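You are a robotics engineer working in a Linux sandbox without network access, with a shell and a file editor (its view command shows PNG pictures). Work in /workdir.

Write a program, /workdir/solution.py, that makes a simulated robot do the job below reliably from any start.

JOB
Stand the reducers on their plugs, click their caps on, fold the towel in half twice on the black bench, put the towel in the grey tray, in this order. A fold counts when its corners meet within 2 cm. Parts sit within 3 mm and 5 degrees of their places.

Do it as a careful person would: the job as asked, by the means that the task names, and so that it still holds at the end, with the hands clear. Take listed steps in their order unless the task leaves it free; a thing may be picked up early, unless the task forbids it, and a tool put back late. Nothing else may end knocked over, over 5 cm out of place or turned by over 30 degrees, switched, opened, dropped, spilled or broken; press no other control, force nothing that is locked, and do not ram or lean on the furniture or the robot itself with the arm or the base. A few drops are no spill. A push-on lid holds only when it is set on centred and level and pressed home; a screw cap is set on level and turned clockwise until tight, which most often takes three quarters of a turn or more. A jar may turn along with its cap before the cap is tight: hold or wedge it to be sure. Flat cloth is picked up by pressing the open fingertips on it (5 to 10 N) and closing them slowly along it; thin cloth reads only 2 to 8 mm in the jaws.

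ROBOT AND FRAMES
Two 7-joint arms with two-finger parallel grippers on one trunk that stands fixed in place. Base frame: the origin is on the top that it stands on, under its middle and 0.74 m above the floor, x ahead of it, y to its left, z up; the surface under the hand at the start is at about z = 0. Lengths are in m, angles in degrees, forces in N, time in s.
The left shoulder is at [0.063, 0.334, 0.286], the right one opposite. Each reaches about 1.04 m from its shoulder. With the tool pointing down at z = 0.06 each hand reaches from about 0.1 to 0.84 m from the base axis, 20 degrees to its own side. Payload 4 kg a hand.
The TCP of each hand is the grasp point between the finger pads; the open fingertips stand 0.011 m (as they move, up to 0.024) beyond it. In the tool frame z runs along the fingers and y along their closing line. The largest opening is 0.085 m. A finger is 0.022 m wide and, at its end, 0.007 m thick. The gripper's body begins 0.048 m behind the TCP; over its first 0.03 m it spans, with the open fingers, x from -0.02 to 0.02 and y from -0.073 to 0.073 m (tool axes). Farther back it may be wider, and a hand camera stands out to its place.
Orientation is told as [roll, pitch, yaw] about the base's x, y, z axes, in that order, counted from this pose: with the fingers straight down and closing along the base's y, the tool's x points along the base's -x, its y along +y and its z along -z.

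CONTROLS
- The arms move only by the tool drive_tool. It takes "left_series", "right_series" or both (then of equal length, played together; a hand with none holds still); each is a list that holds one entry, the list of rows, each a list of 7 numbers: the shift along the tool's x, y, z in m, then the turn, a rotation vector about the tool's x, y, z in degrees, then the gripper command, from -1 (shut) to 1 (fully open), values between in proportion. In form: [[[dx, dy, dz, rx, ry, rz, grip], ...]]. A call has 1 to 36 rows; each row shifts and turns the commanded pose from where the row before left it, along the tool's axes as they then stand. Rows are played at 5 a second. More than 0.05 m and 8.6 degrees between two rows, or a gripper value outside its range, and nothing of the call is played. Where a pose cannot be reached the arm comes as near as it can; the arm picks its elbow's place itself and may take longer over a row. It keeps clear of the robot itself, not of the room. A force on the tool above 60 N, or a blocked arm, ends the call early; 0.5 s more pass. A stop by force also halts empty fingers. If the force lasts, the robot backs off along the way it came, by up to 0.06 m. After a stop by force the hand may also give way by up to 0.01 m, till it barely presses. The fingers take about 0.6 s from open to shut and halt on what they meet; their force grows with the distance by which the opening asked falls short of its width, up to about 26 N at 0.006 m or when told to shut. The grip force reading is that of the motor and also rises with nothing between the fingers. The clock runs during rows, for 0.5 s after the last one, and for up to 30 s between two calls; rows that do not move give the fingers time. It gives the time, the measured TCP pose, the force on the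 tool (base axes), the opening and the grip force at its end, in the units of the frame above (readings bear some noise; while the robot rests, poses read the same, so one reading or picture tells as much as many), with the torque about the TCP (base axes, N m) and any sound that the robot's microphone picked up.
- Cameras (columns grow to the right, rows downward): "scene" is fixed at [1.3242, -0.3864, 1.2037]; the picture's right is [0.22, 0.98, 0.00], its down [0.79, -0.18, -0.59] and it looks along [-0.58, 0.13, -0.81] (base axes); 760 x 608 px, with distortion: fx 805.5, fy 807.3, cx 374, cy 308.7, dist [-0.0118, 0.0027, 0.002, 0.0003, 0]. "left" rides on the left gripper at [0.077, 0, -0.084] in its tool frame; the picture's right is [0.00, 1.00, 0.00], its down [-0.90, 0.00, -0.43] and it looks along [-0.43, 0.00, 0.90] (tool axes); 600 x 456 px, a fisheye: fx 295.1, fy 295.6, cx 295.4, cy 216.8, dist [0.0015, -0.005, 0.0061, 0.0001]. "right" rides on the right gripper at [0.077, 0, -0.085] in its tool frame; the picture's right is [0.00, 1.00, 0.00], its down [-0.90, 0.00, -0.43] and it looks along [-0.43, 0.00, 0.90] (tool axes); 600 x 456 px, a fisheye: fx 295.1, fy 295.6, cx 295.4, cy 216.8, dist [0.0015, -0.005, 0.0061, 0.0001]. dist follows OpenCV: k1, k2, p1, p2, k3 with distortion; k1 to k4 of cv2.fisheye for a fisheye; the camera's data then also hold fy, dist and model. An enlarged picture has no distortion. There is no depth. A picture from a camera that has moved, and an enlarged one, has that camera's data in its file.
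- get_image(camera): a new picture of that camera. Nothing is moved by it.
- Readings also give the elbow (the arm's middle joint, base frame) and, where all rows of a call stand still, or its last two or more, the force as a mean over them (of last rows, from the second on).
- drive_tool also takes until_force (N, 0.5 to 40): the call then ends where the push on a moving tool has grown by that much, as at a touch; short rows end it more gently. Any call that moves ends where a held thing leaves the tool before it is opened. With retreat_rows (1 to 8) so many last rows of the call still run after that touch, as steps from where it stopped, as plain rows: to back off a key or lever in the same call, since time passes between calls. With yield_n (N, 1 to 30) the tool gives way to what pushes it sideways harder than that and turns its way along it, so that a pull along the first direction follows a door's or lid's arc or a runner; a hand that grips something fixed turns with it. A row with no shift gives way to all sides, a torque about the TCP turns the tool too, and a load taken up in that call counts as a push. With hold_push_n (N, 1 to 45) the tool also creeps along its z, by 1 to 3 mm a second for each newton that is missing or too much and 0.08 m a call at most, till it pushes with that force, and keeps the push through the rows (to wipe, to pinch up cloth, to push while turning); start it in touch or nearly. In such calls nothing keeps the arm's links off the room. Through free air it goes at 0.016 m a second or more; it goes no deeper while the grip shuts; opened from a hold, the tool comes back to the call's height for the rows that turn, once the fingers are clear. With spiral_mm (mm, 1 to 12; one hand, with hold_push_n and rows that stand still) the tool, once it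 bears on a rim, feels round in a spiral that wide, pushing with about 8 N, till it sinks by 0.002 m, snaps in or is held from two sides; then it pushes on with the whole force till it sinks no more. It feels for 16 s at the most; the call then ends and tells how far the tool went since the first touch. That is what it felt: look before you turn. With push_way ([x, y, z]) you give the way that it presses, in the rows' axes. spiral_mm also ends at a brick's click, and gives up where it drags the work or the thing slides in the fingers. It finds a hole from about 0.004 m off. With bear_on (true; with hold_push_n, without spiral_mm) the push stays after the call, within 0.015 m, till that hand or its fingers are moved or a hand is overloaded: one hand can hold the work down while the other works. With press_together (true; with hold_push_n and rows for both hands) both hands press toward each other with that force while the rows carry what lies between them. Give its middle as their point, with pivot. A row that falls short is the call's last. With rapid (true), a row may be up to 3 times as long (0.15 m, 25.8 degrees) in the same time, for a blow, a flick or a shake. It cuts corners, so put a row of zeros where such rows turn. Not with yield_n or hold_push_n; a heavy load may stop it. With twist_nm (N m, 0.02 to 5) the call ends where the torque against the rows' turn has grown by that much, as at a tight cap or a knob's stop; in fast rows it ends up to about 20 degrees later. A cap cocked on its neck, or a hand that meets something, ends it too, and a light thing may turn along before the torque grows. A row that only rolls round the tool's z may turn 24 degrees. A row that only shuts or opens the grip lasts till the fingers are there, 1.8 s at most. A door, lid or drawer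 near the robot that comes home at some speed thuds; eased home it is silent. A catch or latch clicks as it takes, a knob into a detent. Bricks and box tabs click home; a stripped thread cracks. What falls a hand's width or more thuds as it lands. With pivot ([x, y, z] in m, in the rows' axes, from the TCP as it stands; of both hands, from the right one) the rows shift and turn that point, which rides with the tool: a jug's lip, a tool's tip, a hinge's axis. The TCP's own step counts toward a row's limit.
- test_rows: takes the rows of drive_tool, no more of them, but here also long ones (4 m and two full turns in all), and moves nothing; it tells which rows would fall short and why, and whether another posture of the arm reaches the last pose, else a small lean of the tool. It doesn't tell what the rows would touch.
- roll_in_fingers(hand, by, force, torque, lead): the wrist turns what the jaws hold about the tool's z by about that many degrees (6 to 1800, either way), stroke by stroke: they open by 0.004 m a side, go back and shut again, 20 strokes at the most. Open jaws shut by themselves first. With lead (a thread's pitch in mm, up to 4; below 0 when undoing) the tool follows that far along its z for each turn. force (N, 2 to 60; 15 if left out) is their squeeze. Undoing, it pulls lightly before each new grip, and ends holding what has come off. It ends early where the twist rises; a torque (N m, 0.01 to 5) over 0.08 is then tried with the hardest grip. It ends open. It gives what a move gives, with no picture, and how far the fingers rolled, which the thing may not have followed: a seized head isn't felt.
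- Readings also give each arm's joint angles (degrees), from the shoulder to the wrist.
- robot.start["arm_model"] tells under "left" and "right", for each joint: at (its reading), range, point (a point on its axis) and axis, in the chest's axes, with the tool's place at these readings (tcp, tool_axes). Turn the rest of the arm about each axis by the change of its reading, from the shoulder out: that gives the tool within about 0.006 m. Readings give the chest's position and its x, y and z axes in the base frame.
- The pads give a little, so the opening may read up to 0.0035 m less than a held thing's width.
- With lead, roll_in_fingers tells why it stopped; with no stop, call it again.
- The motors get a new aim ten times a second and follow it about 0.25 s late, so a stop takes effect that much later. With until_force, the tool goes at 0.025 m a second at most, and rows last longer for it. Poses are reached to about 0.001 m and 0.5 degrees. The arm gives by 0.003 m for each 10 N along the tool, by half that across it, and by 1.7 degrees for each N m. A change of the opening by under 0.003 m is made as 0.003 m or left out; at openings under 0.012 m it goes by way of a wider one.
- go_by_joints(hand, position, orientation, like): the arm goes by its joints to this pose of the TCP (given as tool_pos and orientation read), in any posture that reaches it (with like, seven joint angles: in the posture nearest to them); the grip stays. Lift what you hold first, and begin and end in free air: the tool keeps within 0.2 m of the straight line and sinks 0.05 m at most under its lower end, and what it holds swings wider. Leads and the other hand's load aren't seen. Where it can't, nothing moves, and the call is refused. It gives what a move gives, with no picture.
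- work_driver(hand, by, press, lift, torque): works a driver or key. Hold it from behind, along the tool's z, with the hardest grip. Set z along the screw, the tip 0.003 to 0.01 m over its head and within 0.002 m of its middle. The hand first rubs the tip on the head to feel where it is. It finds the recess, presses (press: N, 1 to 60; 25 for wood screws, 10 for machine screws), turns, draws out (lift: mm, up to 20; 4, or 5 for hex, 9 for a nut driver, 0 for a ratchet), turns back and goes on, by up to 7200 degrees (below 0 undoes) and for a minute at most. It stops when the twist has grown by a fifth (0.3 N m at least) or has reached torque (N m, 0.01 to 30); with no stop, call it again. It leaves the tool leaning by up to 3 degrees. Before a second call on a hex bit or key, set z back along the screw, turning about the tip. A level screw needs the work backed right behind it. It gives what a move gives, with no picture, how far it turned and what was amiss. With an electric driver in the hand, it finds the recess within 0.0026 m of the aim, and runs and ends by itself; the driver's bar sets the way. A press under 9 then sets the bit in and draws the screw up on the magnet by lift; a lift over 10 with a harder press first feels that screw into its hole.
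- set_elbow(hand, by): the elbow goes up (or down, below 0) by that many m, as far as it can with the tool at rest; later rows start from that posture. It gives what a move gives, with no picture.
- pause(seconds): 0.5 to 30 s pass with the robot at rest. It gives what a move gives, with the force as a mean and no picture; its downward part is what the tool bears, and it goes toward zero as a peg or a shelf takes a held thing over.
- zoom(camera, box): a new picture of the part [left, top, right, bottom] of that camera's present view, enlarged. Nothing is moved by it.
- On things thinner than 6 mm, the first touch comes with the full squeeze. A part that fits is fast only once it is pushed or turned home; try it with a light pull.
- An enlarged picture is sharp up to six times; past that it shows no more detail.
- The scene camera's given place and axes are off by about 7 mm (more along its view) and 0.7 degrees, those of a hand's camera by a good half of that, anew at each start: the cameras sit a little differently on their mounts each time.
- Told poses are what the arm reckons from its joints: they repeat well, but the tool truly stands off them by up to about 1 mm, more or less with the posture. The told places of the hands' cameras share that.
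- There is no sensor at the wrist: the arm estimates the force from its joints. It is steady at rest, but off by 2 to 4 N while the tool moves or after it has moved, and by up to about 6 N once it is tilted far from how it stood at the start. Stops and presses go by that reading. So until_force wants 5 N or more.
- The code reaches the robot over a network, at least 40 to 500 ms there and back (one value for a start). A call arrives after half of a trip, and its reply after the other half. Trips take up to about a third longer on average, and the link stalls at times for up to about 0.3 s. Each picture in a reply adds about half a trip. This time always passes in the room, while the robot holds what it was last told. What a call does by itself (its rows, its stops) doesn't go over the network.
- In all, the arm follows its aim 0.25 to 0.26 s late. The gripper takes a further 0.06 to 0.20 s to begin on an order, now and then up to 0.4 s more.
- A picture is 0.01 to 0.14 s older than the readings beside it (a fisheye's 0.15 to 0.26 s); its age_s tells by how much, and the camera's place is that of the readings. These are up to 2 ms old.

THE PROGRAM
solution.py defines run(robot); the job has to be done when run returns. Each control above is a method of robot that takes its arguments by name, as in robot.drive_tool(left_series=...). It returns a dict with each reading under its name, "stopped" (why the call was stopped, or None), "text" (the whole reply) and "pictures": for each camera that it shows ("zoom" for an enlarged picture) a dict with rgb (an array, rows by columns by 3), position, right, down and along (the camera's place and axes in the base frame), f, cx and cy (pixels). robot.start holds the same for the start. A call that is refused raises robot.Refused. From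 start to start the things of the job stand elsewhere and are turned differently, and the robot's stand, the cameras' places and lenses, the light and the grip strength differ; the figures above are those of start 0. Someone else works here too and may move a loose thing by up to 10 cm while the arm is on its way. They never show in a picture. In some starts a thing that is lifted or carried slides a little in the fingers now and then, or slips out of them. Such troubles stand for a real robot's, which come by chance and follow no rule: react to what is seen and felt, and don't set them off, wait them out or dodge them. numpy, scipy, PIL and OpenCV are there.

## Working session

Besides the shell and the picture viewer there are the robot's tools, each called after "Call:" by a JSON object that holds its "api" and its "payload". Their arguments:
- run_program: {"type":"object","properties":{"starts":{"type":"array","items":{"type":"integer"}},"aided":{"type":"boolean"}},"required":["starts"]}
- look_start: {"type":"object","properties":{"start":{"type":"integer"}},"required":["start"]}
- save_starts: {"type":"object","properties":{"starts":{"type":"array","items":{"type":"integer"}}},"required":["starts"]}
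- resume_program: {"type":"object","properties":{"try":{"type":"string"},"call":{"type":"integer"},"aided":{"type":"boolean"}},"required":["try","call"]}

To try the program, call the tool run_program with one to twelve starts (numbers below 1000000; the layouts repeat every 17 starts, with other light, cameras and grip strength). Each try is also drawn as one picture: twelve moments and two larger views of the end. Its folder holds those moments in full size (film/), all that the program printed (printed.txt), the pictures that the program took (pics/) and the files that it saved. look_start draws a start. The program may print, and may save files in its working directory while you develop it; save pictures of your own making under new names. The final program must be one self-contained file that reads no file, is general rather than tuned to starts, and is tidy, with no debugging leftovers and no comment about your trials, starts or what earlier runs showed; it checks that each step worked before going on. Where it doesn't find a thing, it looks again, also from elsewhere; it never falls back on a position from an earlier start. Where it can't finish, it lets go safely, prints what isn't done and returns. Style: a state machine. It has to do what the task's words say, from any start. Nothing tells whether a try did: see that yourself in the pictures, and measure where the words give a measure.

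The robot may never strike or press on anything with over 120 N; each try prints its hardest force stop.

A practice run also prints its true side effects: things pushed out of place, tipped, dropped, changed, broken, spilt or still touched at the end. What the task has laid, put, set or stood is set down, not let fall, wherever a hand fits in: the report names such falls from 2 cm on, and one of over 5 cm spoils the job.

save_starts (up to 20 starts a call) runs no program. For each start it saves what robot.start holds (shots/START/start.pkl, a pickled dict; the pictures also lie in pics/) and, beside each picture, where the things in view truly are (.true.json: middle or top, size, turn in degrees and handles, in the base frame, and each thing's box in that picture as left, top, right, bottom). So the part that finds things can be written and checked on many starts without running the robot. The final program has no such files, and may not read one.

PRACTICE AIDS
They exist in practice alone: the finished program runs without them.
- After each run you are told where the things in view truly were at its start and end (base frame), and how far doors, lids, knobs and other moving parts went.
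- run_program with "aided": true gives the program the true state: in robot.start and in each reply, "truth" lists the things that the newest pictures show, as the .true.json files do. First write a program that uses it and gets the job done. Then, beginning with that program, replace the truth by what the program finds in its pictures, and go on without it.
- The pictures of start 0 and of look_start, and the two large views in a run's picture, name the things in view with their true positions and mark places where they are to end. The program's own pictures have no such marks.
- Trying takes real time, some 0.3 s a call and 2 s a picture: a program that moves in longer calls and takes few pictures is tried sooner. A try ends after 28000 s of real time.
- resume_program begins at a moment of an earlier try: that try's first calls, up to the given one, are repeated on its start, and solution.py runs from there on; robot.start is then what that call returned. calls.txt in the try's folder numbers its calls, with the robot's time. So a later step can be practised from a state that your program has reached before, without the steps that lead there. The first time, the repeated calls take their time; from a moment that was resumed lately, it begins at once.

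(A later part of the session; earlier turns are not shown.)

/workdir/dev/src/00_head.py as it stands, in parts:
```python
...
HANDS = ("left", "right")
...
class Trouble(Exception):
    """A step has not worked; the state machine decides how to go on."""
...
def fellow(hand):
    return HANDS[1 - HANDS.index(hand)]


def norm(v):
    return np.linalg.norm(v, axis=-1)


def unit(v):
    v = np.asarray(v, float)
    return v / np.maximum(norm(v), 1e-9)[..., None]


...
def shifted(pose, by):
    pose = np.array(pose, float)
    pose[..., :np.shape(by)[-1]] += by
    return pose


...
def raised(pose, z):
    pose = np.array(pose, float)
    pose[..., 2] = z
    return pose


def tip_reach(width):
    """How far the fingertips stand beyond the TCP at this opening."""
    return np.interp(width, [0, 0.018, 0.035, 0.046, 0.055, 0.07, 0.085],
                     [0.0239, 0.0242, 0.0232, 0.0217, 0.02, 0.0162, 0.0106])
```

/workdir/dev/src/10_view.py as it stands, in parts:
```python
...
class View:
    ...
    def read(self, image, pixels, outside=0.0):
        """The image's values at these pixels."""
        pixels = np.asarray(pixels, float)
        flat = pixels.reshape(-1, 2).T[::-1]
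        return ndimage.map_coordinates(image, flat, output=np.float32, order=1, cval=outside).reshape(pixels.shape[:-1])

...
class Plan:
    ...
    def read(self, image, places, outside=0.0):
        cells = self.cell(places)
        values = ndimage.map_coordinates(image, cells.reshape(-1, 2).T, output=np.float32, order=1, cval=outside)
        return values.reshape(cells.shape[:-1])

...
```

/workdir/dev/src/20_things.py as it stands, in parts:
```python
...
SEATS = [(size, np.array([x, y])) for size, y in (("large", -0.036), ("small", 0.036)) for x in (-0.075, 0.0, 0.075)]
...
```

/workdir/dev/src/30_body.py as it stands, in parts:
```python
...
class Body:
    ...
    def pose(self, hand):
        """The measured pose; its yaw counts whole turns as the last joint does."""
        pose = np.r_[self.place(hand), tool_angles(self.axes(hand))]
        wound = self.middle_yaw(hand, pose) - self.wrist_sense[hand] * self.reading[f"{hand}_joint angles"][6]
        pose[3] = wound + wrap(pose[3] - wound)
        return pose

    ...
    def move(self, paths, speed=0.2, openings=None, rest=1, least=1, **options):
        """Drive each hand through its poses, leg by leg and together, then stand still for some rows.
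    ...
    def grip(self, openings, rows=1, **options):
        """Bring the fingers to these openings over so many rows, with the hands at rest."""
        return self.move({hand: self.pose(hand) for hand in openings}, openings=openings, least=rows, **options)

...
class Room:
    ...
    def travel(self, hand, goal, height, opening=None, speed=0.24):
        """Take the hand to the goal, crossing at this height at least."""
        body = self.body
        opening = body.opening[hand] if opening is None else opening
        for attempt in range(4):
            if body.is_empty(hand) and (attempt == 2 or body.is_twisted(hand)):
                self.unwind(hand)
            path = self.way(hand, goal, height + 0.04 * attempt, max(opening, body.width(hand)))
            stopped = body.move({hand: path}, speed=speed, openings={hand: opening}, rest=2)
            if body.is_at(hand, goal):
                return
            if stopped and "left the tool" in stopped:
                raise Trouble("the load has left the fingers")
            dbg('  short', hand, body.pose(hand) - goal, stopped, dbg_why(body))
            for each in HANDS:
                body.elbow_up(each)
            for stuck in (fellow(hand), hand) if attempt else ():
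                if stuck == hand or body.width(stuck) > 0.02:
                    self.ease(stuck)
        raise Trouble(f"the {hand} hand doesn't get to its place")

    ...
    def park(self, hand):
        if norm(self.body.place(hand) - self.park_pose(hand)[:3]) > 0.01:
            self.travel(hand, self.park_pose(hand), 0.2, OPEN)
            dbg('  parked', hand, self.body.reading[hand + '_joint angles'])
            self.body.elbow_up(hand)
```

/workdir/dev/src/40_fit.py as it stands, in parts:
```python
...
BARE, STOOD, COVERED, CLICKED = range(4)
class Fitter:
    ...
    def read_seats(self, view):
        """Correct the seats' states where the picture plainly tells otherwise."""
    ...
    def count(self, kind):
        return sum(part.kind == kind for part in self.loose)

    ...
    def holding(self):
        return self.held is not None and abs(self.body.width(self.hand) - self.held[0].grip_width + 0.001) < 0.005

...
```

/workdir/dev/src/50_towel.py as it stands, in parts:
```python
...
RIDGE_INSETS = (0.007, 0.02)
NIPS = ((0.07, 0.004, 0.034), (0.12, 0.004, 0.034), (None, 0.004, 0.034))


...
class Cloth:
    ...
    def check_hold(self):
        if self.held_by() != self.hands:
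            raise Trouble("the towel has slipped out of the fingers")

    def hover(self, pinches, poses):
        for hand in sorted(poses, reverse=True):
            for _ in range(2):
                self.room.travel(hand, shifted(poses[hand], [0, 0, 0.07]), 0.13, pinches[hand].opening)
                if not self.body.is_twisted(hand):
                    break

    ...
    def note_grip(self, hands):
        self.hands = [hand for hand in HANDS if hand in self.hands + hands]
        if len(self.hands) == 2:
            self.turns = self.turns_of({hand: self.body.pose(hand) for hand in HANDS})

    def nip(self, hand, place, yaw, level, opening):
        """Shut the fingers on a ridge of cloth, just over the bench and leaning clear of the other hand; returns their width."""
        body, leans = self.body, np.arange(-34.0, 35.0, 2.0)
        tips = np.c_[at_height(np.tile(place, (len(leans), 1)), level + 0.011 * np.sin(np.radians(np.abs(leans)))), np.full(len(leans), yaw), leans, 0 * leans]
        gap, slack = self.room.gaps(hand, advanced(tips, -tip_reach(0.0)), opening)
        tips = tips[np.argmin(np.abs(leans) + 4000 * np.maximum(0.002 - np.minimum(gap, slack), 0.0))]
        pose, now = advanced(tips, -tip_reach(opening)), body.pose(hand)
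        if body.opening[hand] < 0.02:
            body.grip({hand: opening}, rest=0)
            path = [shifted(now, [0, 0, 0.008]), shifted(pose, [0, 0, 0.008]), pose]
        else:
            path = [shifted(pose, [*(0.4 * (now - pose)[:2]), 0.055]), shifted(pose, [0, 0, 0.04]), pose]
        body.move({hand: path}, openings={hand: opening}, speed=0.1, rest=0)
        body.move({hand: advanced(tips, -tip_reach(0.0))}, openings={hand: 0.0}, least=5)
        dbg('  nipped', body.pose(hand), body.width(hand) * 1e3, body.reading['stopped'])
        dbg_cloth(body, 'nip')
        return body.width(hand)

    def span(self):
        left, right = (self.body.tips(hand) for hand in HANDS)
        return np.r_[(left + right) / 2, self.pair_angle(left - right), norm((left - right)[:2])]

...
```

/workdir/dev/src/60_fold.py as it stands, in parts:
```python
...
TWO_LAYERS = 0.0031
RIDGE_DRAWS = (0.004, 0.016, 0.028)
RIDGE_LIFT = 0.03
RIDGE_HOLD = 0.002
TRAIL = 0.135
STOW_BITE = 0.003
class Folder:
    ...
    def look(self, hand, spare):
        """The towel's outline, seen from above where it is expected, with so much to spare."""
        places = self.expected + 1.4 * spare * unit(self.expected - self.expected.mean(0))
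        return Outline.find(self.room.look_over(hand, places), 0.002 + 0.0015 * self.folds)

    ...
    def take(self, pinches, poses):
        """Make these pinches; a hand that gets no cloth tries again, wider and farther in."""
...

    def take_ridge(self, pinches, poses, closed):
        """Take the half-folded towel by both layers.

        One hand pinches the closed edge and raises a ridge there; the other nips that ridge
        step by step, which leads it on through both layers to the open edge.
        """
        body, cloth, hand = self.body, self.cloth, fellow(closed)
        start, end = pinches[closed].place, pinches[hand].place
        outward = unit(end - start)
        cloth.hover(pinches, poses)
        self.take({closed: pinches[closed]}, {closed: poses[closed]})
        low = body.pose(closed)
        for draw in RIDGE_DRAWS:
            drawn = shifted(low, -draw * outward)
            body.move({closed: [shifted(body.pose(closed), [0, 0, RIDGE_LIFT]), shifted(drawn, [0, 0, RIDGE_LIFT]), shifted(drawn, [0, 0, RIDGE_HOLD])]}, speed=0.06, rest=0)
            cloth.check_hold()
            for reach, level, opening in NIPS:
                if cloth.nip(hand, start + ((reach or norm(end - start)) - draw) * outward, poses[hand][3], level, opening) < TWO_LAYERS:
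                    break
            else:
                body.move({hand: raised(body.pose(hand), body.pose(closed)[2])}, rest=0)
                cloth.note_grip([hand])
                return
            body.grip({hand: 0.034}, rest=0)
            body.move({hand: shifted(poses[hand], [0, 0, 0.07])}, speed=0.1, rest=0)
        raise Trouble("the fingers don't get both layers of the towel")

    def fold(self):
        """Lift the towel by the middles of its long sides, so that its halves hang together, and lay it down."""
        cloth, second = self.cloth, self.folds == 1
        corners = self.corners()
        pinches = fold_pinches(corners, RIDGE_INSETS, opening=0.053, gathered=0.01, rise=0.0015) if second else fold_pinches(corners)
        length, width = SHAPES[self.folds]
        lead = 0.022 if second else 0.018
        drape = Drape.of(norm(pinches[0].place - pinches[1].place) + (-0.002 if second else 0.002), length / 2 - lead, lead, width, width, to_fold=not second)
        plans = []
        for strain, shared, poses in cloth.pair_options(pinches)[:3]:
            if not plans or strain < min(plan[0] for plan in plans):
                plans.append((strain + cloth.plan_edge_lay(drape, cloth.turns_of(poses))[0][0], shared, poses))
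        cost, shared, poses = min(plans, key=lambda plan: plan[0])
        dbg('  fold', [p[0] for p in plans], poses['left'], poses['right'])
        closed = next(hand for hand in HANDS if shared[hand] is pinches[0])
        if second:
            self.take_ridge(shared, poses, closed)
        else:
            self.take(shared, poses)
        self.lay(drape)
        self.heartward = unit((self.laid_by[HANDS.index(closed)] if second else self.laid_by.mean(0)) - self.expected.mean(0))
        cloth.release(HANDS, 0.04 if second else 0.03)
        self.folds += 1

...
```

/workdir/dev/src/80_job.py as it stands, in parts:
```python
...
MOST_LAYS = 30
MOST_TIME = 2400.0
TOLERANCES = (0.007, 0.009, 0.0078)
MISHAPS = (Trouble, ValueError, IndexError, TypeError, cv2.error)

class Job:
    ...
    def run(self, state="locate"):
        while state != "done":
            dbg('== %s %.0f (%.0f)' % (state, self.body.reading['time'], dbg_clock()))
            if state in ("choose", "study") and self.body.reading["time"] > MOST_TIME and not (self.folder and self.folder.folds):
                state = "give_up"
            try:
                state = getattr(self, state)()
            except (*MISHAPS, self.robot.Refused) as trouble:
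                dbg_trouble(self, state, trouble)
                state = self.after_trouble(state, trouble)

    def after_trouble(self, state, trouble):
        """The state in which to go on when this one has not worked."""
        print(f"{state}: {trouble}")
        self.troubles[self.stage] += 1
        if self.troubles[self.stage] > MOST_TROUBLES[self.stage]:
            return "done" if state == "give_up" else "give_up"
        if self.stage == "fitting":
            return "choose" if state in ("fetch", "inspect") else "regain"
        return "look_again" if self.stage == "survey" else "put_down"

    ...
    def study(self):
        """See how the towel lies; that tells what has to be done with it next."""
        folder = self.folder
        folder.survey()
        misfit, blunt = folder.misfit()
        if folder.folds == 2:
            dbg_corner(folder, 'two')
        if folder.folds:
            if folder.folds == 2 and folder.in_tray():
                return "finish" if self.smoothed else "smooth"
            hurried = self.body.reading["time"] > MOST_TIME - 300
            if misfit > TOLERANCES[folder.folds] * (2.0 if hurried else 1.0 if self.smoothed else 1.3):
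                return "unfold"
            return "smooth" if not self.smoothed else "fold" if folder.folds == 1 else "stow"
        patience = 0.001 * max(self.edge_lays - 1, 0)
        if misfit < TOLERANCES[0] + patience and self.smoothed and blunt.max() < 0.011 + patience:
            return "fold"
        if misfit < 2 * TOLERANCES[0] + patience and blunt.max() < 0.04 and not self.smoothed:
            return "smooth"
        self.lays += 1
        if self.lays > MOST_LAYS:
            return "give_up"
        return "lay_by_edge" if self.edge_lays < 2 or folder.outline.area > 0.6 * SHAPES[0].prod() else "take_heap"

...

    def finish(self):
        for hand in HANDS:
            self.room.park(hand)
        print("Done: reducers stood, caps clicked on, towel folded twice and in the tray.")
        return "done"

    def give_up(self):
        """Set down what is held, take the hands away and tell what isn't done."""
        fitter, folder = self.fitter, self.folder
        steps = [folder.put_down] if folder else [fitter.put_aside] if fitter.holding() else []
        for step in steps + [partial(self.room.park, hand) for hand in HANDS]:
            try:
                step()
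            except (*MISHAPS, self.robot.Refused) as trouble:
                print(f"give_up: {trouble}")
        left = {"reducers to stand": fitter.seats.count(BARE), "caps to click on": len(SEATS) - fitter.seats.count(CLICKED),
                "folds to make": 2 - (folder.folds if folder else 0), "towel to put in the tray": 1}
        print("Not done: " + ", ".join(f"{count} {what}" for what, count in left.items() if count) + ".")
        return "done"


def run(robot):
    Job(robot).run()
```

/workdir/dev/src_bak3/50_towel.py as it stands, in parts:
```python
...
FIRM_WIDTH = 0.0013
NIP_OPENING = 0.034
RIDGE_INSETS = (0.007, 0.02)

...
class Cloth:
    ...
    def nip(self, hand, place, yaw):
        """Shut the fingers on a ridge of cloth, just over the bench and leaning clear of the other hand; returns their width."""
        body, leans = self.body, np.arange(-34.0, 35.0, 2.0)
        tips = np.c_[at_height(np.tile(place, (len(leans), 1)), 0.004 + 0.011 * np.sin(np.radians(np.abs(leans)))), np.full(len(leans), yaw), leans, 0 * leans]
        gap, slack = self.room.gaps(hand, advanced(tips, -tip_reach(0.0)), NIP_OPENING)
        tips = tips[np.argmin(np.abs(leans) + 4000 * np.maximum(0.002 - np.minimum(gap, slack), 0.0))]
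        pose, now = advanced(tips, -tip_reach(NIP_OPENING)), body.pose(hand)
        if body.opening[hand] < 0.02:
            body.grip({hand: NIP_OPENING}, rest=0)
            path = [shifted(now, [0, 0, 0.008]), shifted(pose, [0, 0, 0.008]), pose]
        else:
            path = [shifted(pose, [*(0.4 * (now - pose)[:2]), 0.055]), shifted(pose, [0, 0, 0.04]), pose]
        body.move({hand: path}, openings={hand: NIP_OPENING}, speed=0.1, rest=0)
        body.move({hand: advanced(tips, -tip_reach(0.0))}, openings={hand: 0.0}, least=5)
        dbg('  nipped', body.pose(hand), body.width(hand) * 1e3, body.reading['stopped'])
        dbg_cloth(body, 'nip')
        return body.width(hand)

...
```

View /workdir/view/t.png

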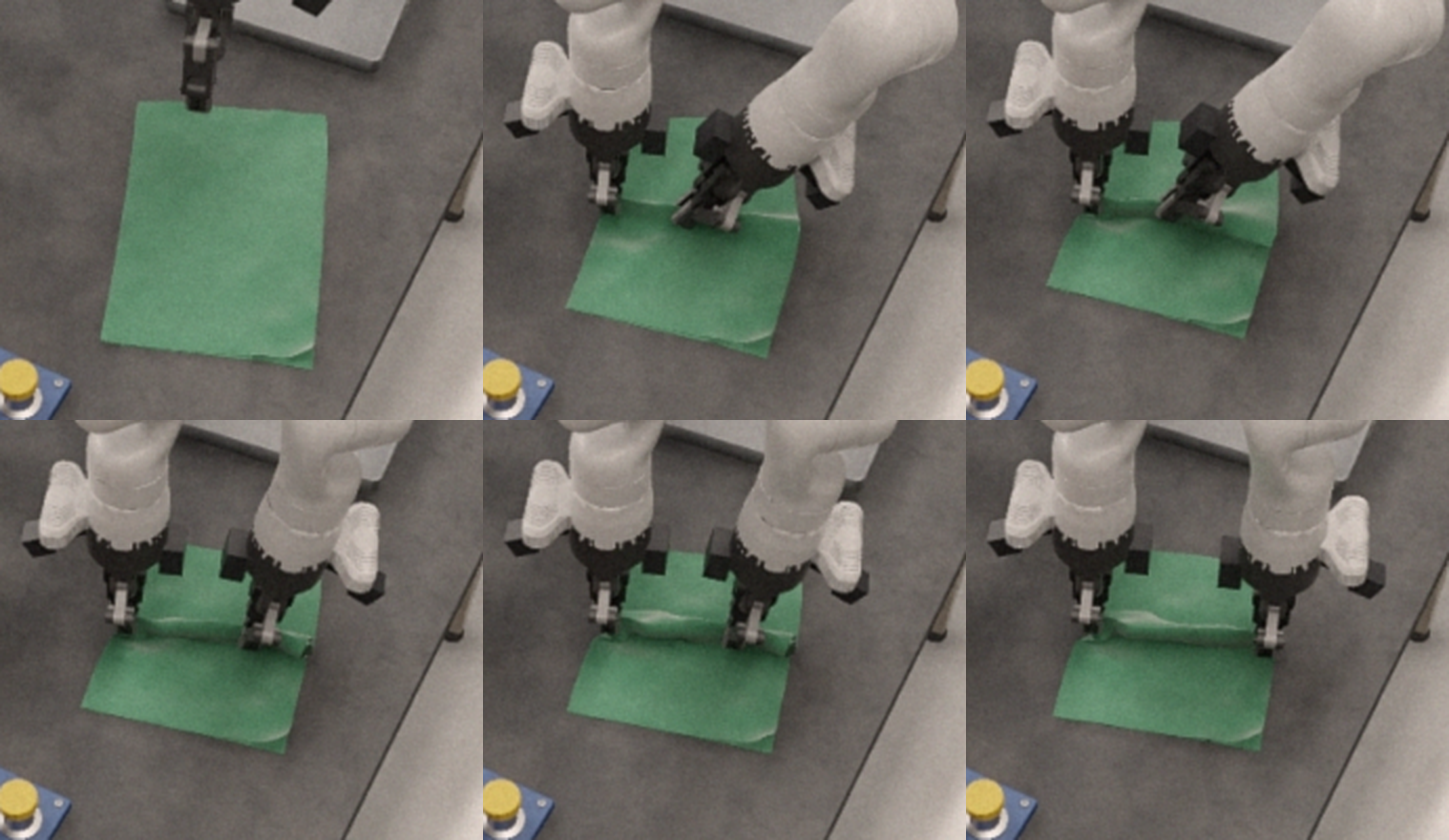

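```bash
cd /workdir; python3 - <<'E'
p='dev/src/60_fold.py'; s=open(p).read()
a=s.index("    def take_ridge"); b=s.index("    def fold(self)")
s=s[:a]+'''    def take_ridge(self, pinches, poses, closed):
        """Take the half-folded towel by both layers.

        One hand pinches the closed edge and raises a ridge there. The other nips that ridge step by step;
        each time both hands lift it, which leads it on through both layers to the open edge.
        """
        body, cloth, hand = self.body, self.cloth, fellow(closed)
        start, end = pinches[closed].place, pinches[hand].place
        outward = unit(end - start)
        cloth.hover(pinches, poses)
        self.take({closed: pinches[closed]}, {closed: poses[closed]})
        low = shifted(body.pose(closed), [0, 0, 0.002])
        for draw in RIDGE_DRAWS:
            drawn = shifted(low, -draw * outward)
            body.move({closed: [shifted(body.pose(closed), [0, 0, 0.03]), shifted(drawn, [0, 0, 0.028]), drawn]}, speed=0.06, rest=0)
            cloth.check_hold()
            for reach, level in NIPS:
                if cloth.nip(hand, start + ((reach or norm(end - start)) - draw) * outward, poses[hand][3], level) < TWO_LAYERS:
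                    break
                if reach:
                    body.move({closed: [shifted(drawn, [0, 0, RIDGE_LIFT - 0.005]), drawn],
                               hand: [shifted(body.pose(hand), [0, 0, rise]) for rise in (RIDGE_LIFT, 0.012 - level)]}, speed=0.06, rest=0)
            else:
                body.move({hand: raised(body.pose(hand), body.pose(closed)[2])}, rest=0)
                cloth.note_grip([hand])
                return
            body.grip({hand: NIP_OPENING}, rest=0)
            body.move({hand: shifted(poses[hand], [0, 0, 0.07])}, speed=0.1, rest=0)
        raise Trouble("the fingers don't get both layers of the towel")

'''+s[b:]
s=s.replace("RIDGE_LIFT = 0.03\nRIDGE_HOLD = 0.002\n","RIDGE_LIFT = 0.04\nNIPS = ((0.07, 0.004), (0.12, 0.009), (None, 0.009))\n")
open(p,'w').write(s)
p='dev/src/50_towel.py'; s=open(p).read()
s=s.replace("NIPS = ((0.07, 0.004, 0.034), (0.12, 0.004, 0.034), (None, 0.004, 0.034))\n","NIP_OPENING = 0.034\n")
a=s.index("    def nip("); b=s.index("    def span(self)")
t=s[a:b].replace("yaw, level, opening):","yaw, level):").replace("0.0)), opening)","0.0)), NIP_OPENING)").replace("tip_reach(opening)","tip_reach(NIP_OPENING)").replace("{hand: opening}","{hand: NIP_OPENING}")
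s=s[:a]+t+s[b:]
open(p,'w').write(s)
p='dev/src/80_job.py'; s=open(p).read()
s=s.replace('''            if state in ("choose", "study") and self.body.reading["time"] > MOST_TIME and not (self.folder and self.folder.folds):
                state = "give_up"
''','''            if state in ("choose", "study", "lay_by_diagonal") and self.time_left() < (-FOLD_TIME if self.folder and self.folder.folds else 0.0):
                state = "give_up"
''')
s=s.replace('''    def after_trouble(''','''    def time_left(self):
        return MOST_TIME - self.body.reading["time"]

    def after_trouble(''')
s=s.replace('''hurried = self.body.reading["time"] > MOST_TIME - 300''','''hurried = self.time_left() < FOLD_TIME''')
s=s.replace("MOST_TIME = 2400.0\n","MOST_TIME = 2400.0\nFOLD_TIME = 250.0\n")
a=s.index("    def finish(self)"); b=s.index("def run(robot)")
s=s[:a]+'''    def finish(self):
        """See that the parts still sit on their seats, and take the hands away."""
        self.room.park("left")
        self.fitter.read_seats(self.room.look("right", self.room.plate[:2], 0.16))
        self.room.park("right")
        return self.report(stowed=True)

    def give_up(self):
        """Set down what is held, and take the hands away."""
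        fitter, folder = self.fitter, self.folder
        steps = [folder.put_down] if folder else [fitter.put_aside] if fitter.holding() else []
        for step in steps + [partial(self.room.park, hand) for hand in HANDS]:
            try:
                step()
            except (*MISHAPS, self.robot.Refused) as trouble:
                print(f"give_up: {trouble}")
        return self.report(stowed=False)

    def report(self, stowed):
        """Tell what isn't done."""
        seats = self.fitter.seats
        left = {"reducers to stand": seats.count(BARE), "caps to click on": len(SEATS) - seats.count(CLICKED),
                "folds to make": 2 - (self.folder.folds if self.folder else 0), "towel to put in the tray": int(not stowed)}
        undone = ", ".join(f"{count} {what}" for what, count in left.items() if count)
        print(f"Not done: {undone}." if undone else "Done: reducers stood, caps clicked on, towel folded twice and in the tray.")
        return "done"


'''+s[b:]
open(p,'w').write(s)
E
sed -n '/def nip/,/def span/p' dev/src/50_towel.py; sed -n '/def read_seats/,/^    def [a-z_]*(self/p' dev/src/40_fit.py; cat dev/t_smoke.py; sed -n '/^class Room/,$p' dev/src/30_body.py
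```

```text
    def nip(self, hand, place, yaw, level):
        """Shut the fingers on a ridge of cloth, just over the bench and leaning clear of the other hand; returns their width."""
        body, leans = self.body, np.arange(-34.0, 35.0, 2.0)
        tips = np.c_[at_height(np.tile(place, (len(leans), 1)), level + 0.011 * np.sin(np.radians(np.abs(leans)))), np.full(len(leans), yaw), leans, 0 * leans]
        gap, slack = self.room.gaps(hand, advanced(tips, -tip_reach(0.0)), NIP_OPENING)
        tips = tips[np.argmin(np.abs(leans) + 4000 * np.maximum(0.002 - np.minimum(gap, slack), 0.0))]
        pose, now = advanced(tips, -tip_reach(NIP_OPENING)), body.pose(hand)
        if body.opening[hand] < 0.02:
            body.grip({hand: NIP_OPENING}, rest=0)
            path = [shifted(now, [0, 0, 0.008]), shifted(pose, [0, 0, 0.008]), pose]
        else:
            path = [shifted(pose, [*(0.4 * (now - pose)[:2]), 0.055]), shifted(pose, [0, 0, 0.04]), pose]
        body.move({hand: path}, openings={hand: NIP_OPENING}, speed=0.1, rest=0)
        body.move({hand: advanced(tips, -tip_reach(0.0))}, openings={hand: 0.0}, least=5)
        dbg('  nipped', body.pose(hand), body.width(hand) * 1e3, body.reading['stopped'])
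        dbg_cloth(body, 'nip')
        return body.width(hand)

    def span(self):
    def read_seats(self, view):
        """Correct the seats' states where the picture plainly tells otherwise."""
        for seat, (size, _) in enumerate(SEATS):
            if self.is_seated(view, CAPS[size], seat):
                self.seats[seat] = max(self.seats[seat], COVERED)
            elif self.is_seated(view, REDUCERS[size], seat):
                self.seats[seat] = STOOD
            elif self.is_seated(view, PLUGS[size], seat):
                self.seats[seat] = BARE
        self.loose = [part for part in self.loose if not part.level]
        self.loose += [part for part in find_parts(view, Plan.around(self.room.plate, 0.14, 0.0015), PLATE_TOP)
                       if self.level_at(part.place) and self.off_seats(part.place, 0.025) and not self.behind_plate(view, part)]
        self.update_room()

    def level_at(self, place):
exec(open('/workdir/dev/fake.py').read())
import traceback
def dbg(*a):
    if str(a[0]).startswith(('==','TROUBLE','  lay','  fold','  stow','  shape')):
        with np.printoptions(precision=3,suppress=True): print(*a[:6])
def dbg_trouble(job,state,t): print('TROUBLE',state,repr(t), '' if isinstance(t,Trouble) else traceback.format_exc())
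def dbg_enough(*a): return False
def ccw(c): return c if cv2.contourArea(np.float32(c),oriented=True)>0 else c[::-1]
for n in map(int,sys.argv[1:]):
    job,rob=fake_job(n); rob.floor=0.004; job.stage='towel'; f=job.folder=Folder(job.body,job.room); job.measure_tray=lambda:None
    job.room.posts=np.zeros((0,4)); job.fitter.seats=[CLICKED]*6
    st={'k':0,'bad':1}
    def find(view,level=0):
        e=f.expected
        if len(e)!=4: return st['last']
        c=ccw(np.array(e))
        if f.folds==2 and np.abs(in_frame(job.room.tray,c.mean(0))).max()<0.01:
            c=ccw(on_bench(job.room.tray,SQUARE*SHAPES[2]/2))
        else:
            sides=norm(np.roll(c,-1,0)-c); c=long_side_first(c); u=unit(c[1]-c[0]); half=SHAPES[f.folds]/2*(0.7 if st['k']<2 else 1)
            if f.folds==2 and st['bad']: half=half*[1,1.25]; 
            c=ccw(c.mean(0)+(SQUARE*half)@np.array([u,across(u)]))
        st['last']=fake_outline(c); return st['last']
    Outline.find=staticmethod(find); f.check_unmoved=lambda *a:None
    ol=f.lay
    def lay(*a): st['k']+=1; ol(*a)
    f.lay=lay
    ou=job.unfold
    def unf(): st['bad']=0; return ou()
    job.unfold=unf
    t=time.time(); job.run('study'); print(n,'time',time.time()-t,rob.r['time'])
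    f.cloth.hands=list(HANDS); f.cloth.under_way=True; job.body.opening={h:0.0 for h in HANDS}; job.give_up()
class Room:
    """What the hands have to keep clear of, and the choice of poses and ways among it."""

    def __init__(self, body):
        self.body = body
        self.plate = self.leaflet = self.tray = self.brink = None
        self.posts = np.zeros((0, 4))
        self.wariness = 0.02

    def balls(self, hand, poses, width):
        """Middles and radii of balls over the hand, then over the arm, and the room to the arm's limits."""
        local = hand_balls(width)
        middles = poses[..., None, :3] + np.einsum("...ij,kj->...ki", tool_axes(poses), local[:, :3])
        wrist, elbow, room = self.body.arm(hand, poses)
        shares = np.linspace(0.2, 1.0, 5)[:, None]
        shoulder = self.body.shoulder[hand]
        limbs = [wrist[..., None, :] + shares * (elbow - wrist)[..., None, :], shoulder + shares * (elbow - shoulder)[..., None, :]]
        return np.concatenate([middles] + limbs, -2), np.r_[local[:, 3], np.full(10, 0.05)], room

    def gaps(self, hand, poses, width, posts=None, other=None):
        """For each pose, the least gap between the arm and things, and the room to the arm's limits.

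        Posts are upright cylinders [x, y, radius, top]; other is the pose of the other hand.
        """
        poses = np.asarray(poses, float)
        middles, radii, room = self.balls(hand, poses, width)
        own = [(*self.body.shoulder[h][:2], 0.06, 0.36) for h in HANDS] + [(0.0, 0.0, 0.06, 0.16), (-0.01, 0.0, 0.035, 1.0)]
        posts = np.concatenate([self.posts if posts is None else np.reshape(posts, (-1, 4)), own])
        near = middles[..., :-10, None, :]
        beside = np.maximum(norm(near[..., :2] - posts[:, :2]) - posts[:, 2], 0.0)
        gap = (np.hypot(beside, np.maximum(near[..., 2] - posts[:, 3], 0.0)).min(-1) - radii[:-10]).min(-1)
        gap = np.minimum(gap, (middles[..., 4:, 2] - radii[4:])[..., radii[4:] > 0.015].min(-1))
        if self.leaflet is not None:
            gap = np.minimum(gap, (self.to_leaflet(middles) - radii).min(-1) - 0.008)
        if self.tray is not None:
            beside = np.abs(np.abs(in_frame(self.tray, middles)).max(-1) - TRAY_HALF)
            gap = np.minimum(gap, (np.hypot(beside, np.maximum(middles[..., 2] - TRAY_RIM, 0.0)) - radii).min(-1))
        other = self.body.pose(fellow(hand)) if other is None else np.asarray(other)
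        others, other_radii, _ = self.balls(fellow(hand), other, self.body.opening[fellow(hand)])
        apart = norm(middles[..., :, None, :] - others[..., None, :, :]) - radii[:, None] - other_radii - 0.01
        apart[..., -10:, :] -= self.wariness
        apart[..., :-10, -10:] -= self.wariness
        from_mast = norm(middles[..., -10:, :2] - own[-1][:2]).min(-1) - 0.1
        return np.minimum(np.minimum(gap, from_mast), apart.min((-1, -2))), room

    def to_leaflet(self, points):
        local = in_frame(self.leaflet, points)
        depth, height = local[..., 1] + LEAFLET_HALF[1], points[..., 2]
        slope = unit(LEAFLET_SLOPE)
        front = height * -slope[0] - depth * slope[1]
        over = -depth * slope[0] + height * slope[1] - norm(LEAFLET_SLOPE)
        section = np.where((front > 0) & (over > 0), np.hypot(front, over),
                           np.max([front, height - LEAFLET_SLOPE[1], depth - 2 * LEAFLET_HALF[1]], 0))
        return np.hypot(np.maximum(section, 0.0), np.maximum(np.abs(local[..., 0]) - LEAFLET_HALF[0], 0.0))

    def clearance(self, places, overhang=0.0):
        """How far these places of the bench are from the things that stay on it, and from its edges."""
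        def outside(pose, half):
            beyond = np.abs(in_frame(pose, places)) - half
            return norm(np.maximum(beyond, 0.0)) + np.minimum(beyond.max(-1), 0.0)

        feet = [*(self.body.shoulder[hand][:2] for hand in HANDS), np.zeros(2)]
        gaps = [norm(places - foot) - 0.055 for foot in feet]
        gaps += [outside(pose, half) for pose, half in ((self.plate, PLATE_HALF), (self.leaflet, LEAFLET_HALF), (self.tray, TRAY_HALF)) if pose is not None]
        if self.brink is not None:
            depth = in_frame(self.brink, places)[..., 1]
            gaps += [depth + overhang, BENCH_DEPTH - depth]
        return np.min(gaps, 0)

    def at_rim(self, places):
        """Whether a finger that passes over these places may catch the tray's rim."""
        return np.abs(np.abs(in_frame(self.tray, places)).max(-1) - TRAY_HALF).min() < 0.013

    def in_sight(self, view, place):
        """Whether the camera sees this place of the bench, and not the leaflet in front of it."""
        return self.leaflet is None or self.to_leaflet(np.linspace(at_height(place, 0.02), view.place, 80)).min() > 0.004

    def strain(self, hand, poses, width, posts=None, other=None, rise=0.06):
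        """How awkward it is to work at each pose and to rise from it; 100 and more where it can't be done."""
        poses = np.asarray(poses, float)
        gap, room = np.minimum(self.gaps(hand, poses, width, posts, other),
                               self.gaps(hand, shifted(poses, [0, 0, rise]), width, posts, other))
        wound = np.abs(poses[..., 3] - self.body.middle_yaw(hand, poses))
        return (600 * np.maximum(0.014 - gap, 0) + 30 * np.maximum(0.04 - gap, 0) + 60 * np.maximum(0.025 - room, 0)
                + (wound / 110) ** 2 + (wound / 145) ** 8 + 100 * (gap < 0.001) + (room < 0) * (100 - 1000 * room))

    def way(self, hand, goal, height, width):
        """Poses that lead from where the hand is to the goal: up, across and down."""
        start = self.body.pose(hand)
        aside = across(unit(goal[:2] - start[:2]))
        best = None
        for extra, bow in sorted(itertools.product((0.0, 0.05, 0.12, 0.24), (0.0, -0.08, 0.08, -0.18, 0.18)), key=lambda c: c[0] + abs(c[1])):
            first, last = (raised(pose, max(pose[2], height + extra)) for pose in (start, goal))
            path = [first, shifted((first + last) / 2, bow * aside), last, goal]
            legs = np.concatenate([np.linspace(a, b, 8) for a, b in zip(path[:2], path[1:3])])
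            gap, room = self.gaps(hand, legs, width)
            slack = min(gap.min() - min(0.02, gap[0], gap[-1]), room.min() - min(0.0, room[0]))
            if best is None or slack > best[0]:
                best = slack, path
            if slack > -0.001:
                break
        return [pose for before, pose in zip([start] + best[1], best[1]) if norm(pose - before) > 0.002] or [goal]

    def travel(self, hand, goal, height, opening=None, speed=0.24):
        """Take the hand to the goal, crossing at this height at least."""
        body = self.body
        opening = body.opening[hand] if opening is None else opening
        for attempt in range(4):
            if body.is_empty(hand) and (attempt == 2 or body.is_twisted(hand)):
                self.unwind(hand)
            path = self.way(hand, goal, height + 0.04 * attempt, max(opening, body.width(hand)))
            stopped = body.move({hand: path}, speed=speed, openings={hand: opening}, rest=2)
            if body.is_at(hand, goal):
                return
            if stopped and "left the tool" in stopped:
                raise Trouble("the load has left the fingers")
            dbg('  short', hand, body.pose(hand) - goal, stopped, dbg_why(body))
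            for each in HANDS:
                body.elbow_up(each)
            for stuck in (fellow(hand), hand) if attempt else ():
                if stuck == hand or body.width(stuck) > 0.02:
                    self.ease(stuck)
        raise Trouble(f"the {hand} hand doesn't get to its place")

    def unwind(self, hand):
        """Lift an empty hand over everything, and give its arm a plain posture again."""
        body = self.body
        body.move({hand: raised(body.pose(hand), 0.24)} if body.place(hand)[2] < 0.24 else {hand: body.pose(hand)})
        facing = bearing(body.place(hand)[:2] - body.shoulder[hand][:2])
        turns = facing + np.array([0.0, -25.0, 25.0])
        poses = np.c_[body.shoulder[hand][:2] + 0.48 * heading(turns), np.full(3, 0.34), turns + 180.0, np.zeros((3, 2))]
        for pose in [*poses[self.gaps(hand, poses, OPEN)[0] > 0.03], self.park_pose(hand)]:
            if body.untwist(hand, pose):
                return

    def ease(self, hand):
        """Take a hand out of a tight spot, by short steps toward more room."""
        body = self.body
        for _ in range(5):
            steps = shifted(np.tile(body.pose(hand), (18, 1)), 0.04 * grid([-1, 0, 1], [-1, 0, 1], [0, 0.6]).reshape(-1, 3))
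            slack = np.minimum(*self.gaps(hand, steps, body.width(hand)))
            stay = 8
            better = [k for k in np.argsort(-slack)[:8] if slack[k] > slack[stay] + 0.002]
            step = next((k for k in better if body.reaches({hand: steps[k:k + 1]})), None) if slack[stay] < 0.04 else None
            dbg('  ease', hand, slack[stay], step)
            if step is None:
                return
            body.move({hand: steps[step]}, speed=0.1)

    def look_pose(self, hand, target, height, turn=0.0):
        """An easy pose, about this much turned from the wrist's middle, whose camera looks at the target."""
        yaws = self.body.middle_yaw(hand, target) + turn + np.arange(-45.0, 46.0, 15.0)
        options = grid(yaws, np.arange(-30.0, 41.0, 10.0), [0.0, 0.04, 0.08]).reshape(-1, 3)
        poses = np.c_[np.tile(at_height(target, height), (len(options), 1)), options[:, :2], np.zeros(len(options))]
        poses[:, :2] -= heading(options[:, 0] + 180) * (0.1 * height - 0.03) + unit(target[:2] - self.body.shoulder[hand][:2]) * options[:, 2:]
        strain = self.strain(hand, poses, OPEN, rise=0.0) + np.abs(options[:, 1]) / 10 + 20 * options[:, 2] + np.abs(options[:, 0] - yaws[3]) / 20
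        return poses[strain.argmin()]

    def look(self, hand, target, height, turn=0.0):
        self.travel(hand, self.look_pose(hand, target, height, turn), height, OPEN)
        return self.body.view(hand)

    def look_over(self, hand, places):
        """A picture from the lowest easy pose at which the open fingers hide none of these places."""
        middle = (places.min(0) + places.max(0)) / 2
        options = grid(np.arange(-105.0, 106.0, 15.0), [0.0, -10.0, 10.0, 20.0, 30.0], np.arange(0.18, 0.52, 0.03), np.arange(-0.3, 0.2, 0.02))
        turn, lean, height, ahead = options.reshape(-1, 4).T
        yaw = self.body.middle_yaw(hand, middle) + turn
        poses = np.c_[middle - ahead[:, None] * heading(yaw), height, yaw, lean, 0 * lean]
        local = (at_height(places, 0.0) - poses[:, None, :3]) @ tool_axes(poses) - CAMERA_PLACE
        back = bearing(local[..., [2, 0]] * [1, -1])
        side = np.degrees(np.arcsin(np.abs(unit(local)[..., 1])))
        unseen = np.maximum(np.max([-14 - back, back - 32, side - 48], (0, 2)), 0.0)
        costs = 30 * height + np.abs(lean) / 8 + 1.5 * unseen + np.abs(back.mean(1) - 9) / 10
        best = np.inf, None
        for some in np.array_split(np.argsort(costs)[:2400], 24):
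            if costs[some[0]] < best[0]:
                total = costs[some] + self.strain(hand, poses[some], OPEN, rise=0.0)
                best = min(best, (total.min(), some[total.argmin()]))
        self.travel(hand, poses[best[1]], 0.18, OPEN)
        return self.body.view(hand)

    def park_pose(self, hand):
        """A pose out of the way, to the hand's own side."""
        place = self.body.shoulder[hand][:2] + 0.42 * heading(5.0 if hand == "left" else -30.0)
        return np.r_[place, 0.34, self.body.middle_yaw(hand, place), 0.0, 0.0]

    def park(self, hand):
        if norm(self.body.place(hand) - self.park_pose(hand)[:3]) > 0.01:
            self.travel(hand, self.park_pose(hand), 0.2, OPEN)
            dbg('  parked', hand, self.body.reading[hand + '_joint angles'])
            self.body.elbow_up(hand)
```

```bash
cd /workdir; echo "MOST_TIME = 1300.0; FOLD_TIME = 200.0" > /tmp/extra.py; ./dev/build.sh /tmp/extra.py; cat dev/build.sh; sed -i "s/job.measure_tray=lambda:None/job.measure_tray=lambda:None; job.fitter.read_seats=lambda v:None/" dev/t_smoke.py; timeout 100 python3 dev/t_smoke.py 102 2>&1 | cut -c1-150 | tail -32
```

```text
#!/bin/bash
cd /workdir; cat dev/src/[0-8]*.py "$@" > solution.py; python3 -c "import ast;ast.parse(open('solution.py').read())"
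== study 282 (10)
  shape 0 sides [ 0. -0. -0. -0.] skew 4.955490634506177e-05
== smooth 288 (10)
== study 321 (10)
  shape 0 sides [ 0. -0. -0. -0.] skew 4.955490634506177e-05
== fold 324 (10)
  fold [np.float64(11.992477529909571), np.float64(27.507809111661345), np.float64(15.190219418578618)] [ 0.56   0.001  0.024 44.994  0.     0.   ] [ 
  lay 7.40644224881064 [  0.408  -0.151 244.994] 0.27349999925812196 True
== study 355 (13)
  shape 1 sides [0. 0. 0. 0.] skew -1.321391035480346e-05
== smooth 362 (13)
== study 376 (13)
  shape 1 sides [0. 0. 0. 0.] skew -1.321391035480346e-05
== fold 379 (13)
  fold [np.float64(15.009202829474663)] [  0.475  -0.008   0.022 244.994   0.      0.   ] [ 0.403 -0.161  0.022 64.994  0.     0.   ]
  lay 6.400274786852593 [  0.45   -0.067 216.994] 0.1670000015943848 True
== study 428 (14)
  shape 2 sides [-0. -0.  0.  0.] skew -1.5738365138906474e-05
== smooth 436 (14)
== study 442 (14)
  shape 2 sides [-0. -0.  0.  0.] skew -1.5738365138906474e-05
== stow 445 (14)
  stow [np.float64(21.284963953045462), np.float64(22.074536669543598), np.float64(43.07467100657001)] left [  0.491  -0.146   0.026 179.664   0.     
== study 472 (14)
  shape 2 sides [ 0. -0. -0.  0.] skew 1.0089810847935254e-05
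== smooth 483 (14)
== study 489 (14)
  shape 2 sides [ 0. -0. -0.  0.] skew 1.0089810847935254e-05
== finish 494 (14)
Done: reducers stood, caps clicked on, towel folded twice and in the tray.
102 time 13.609479188919067 501.1999999999999
Not done: 1 towel to put in the tray.
```

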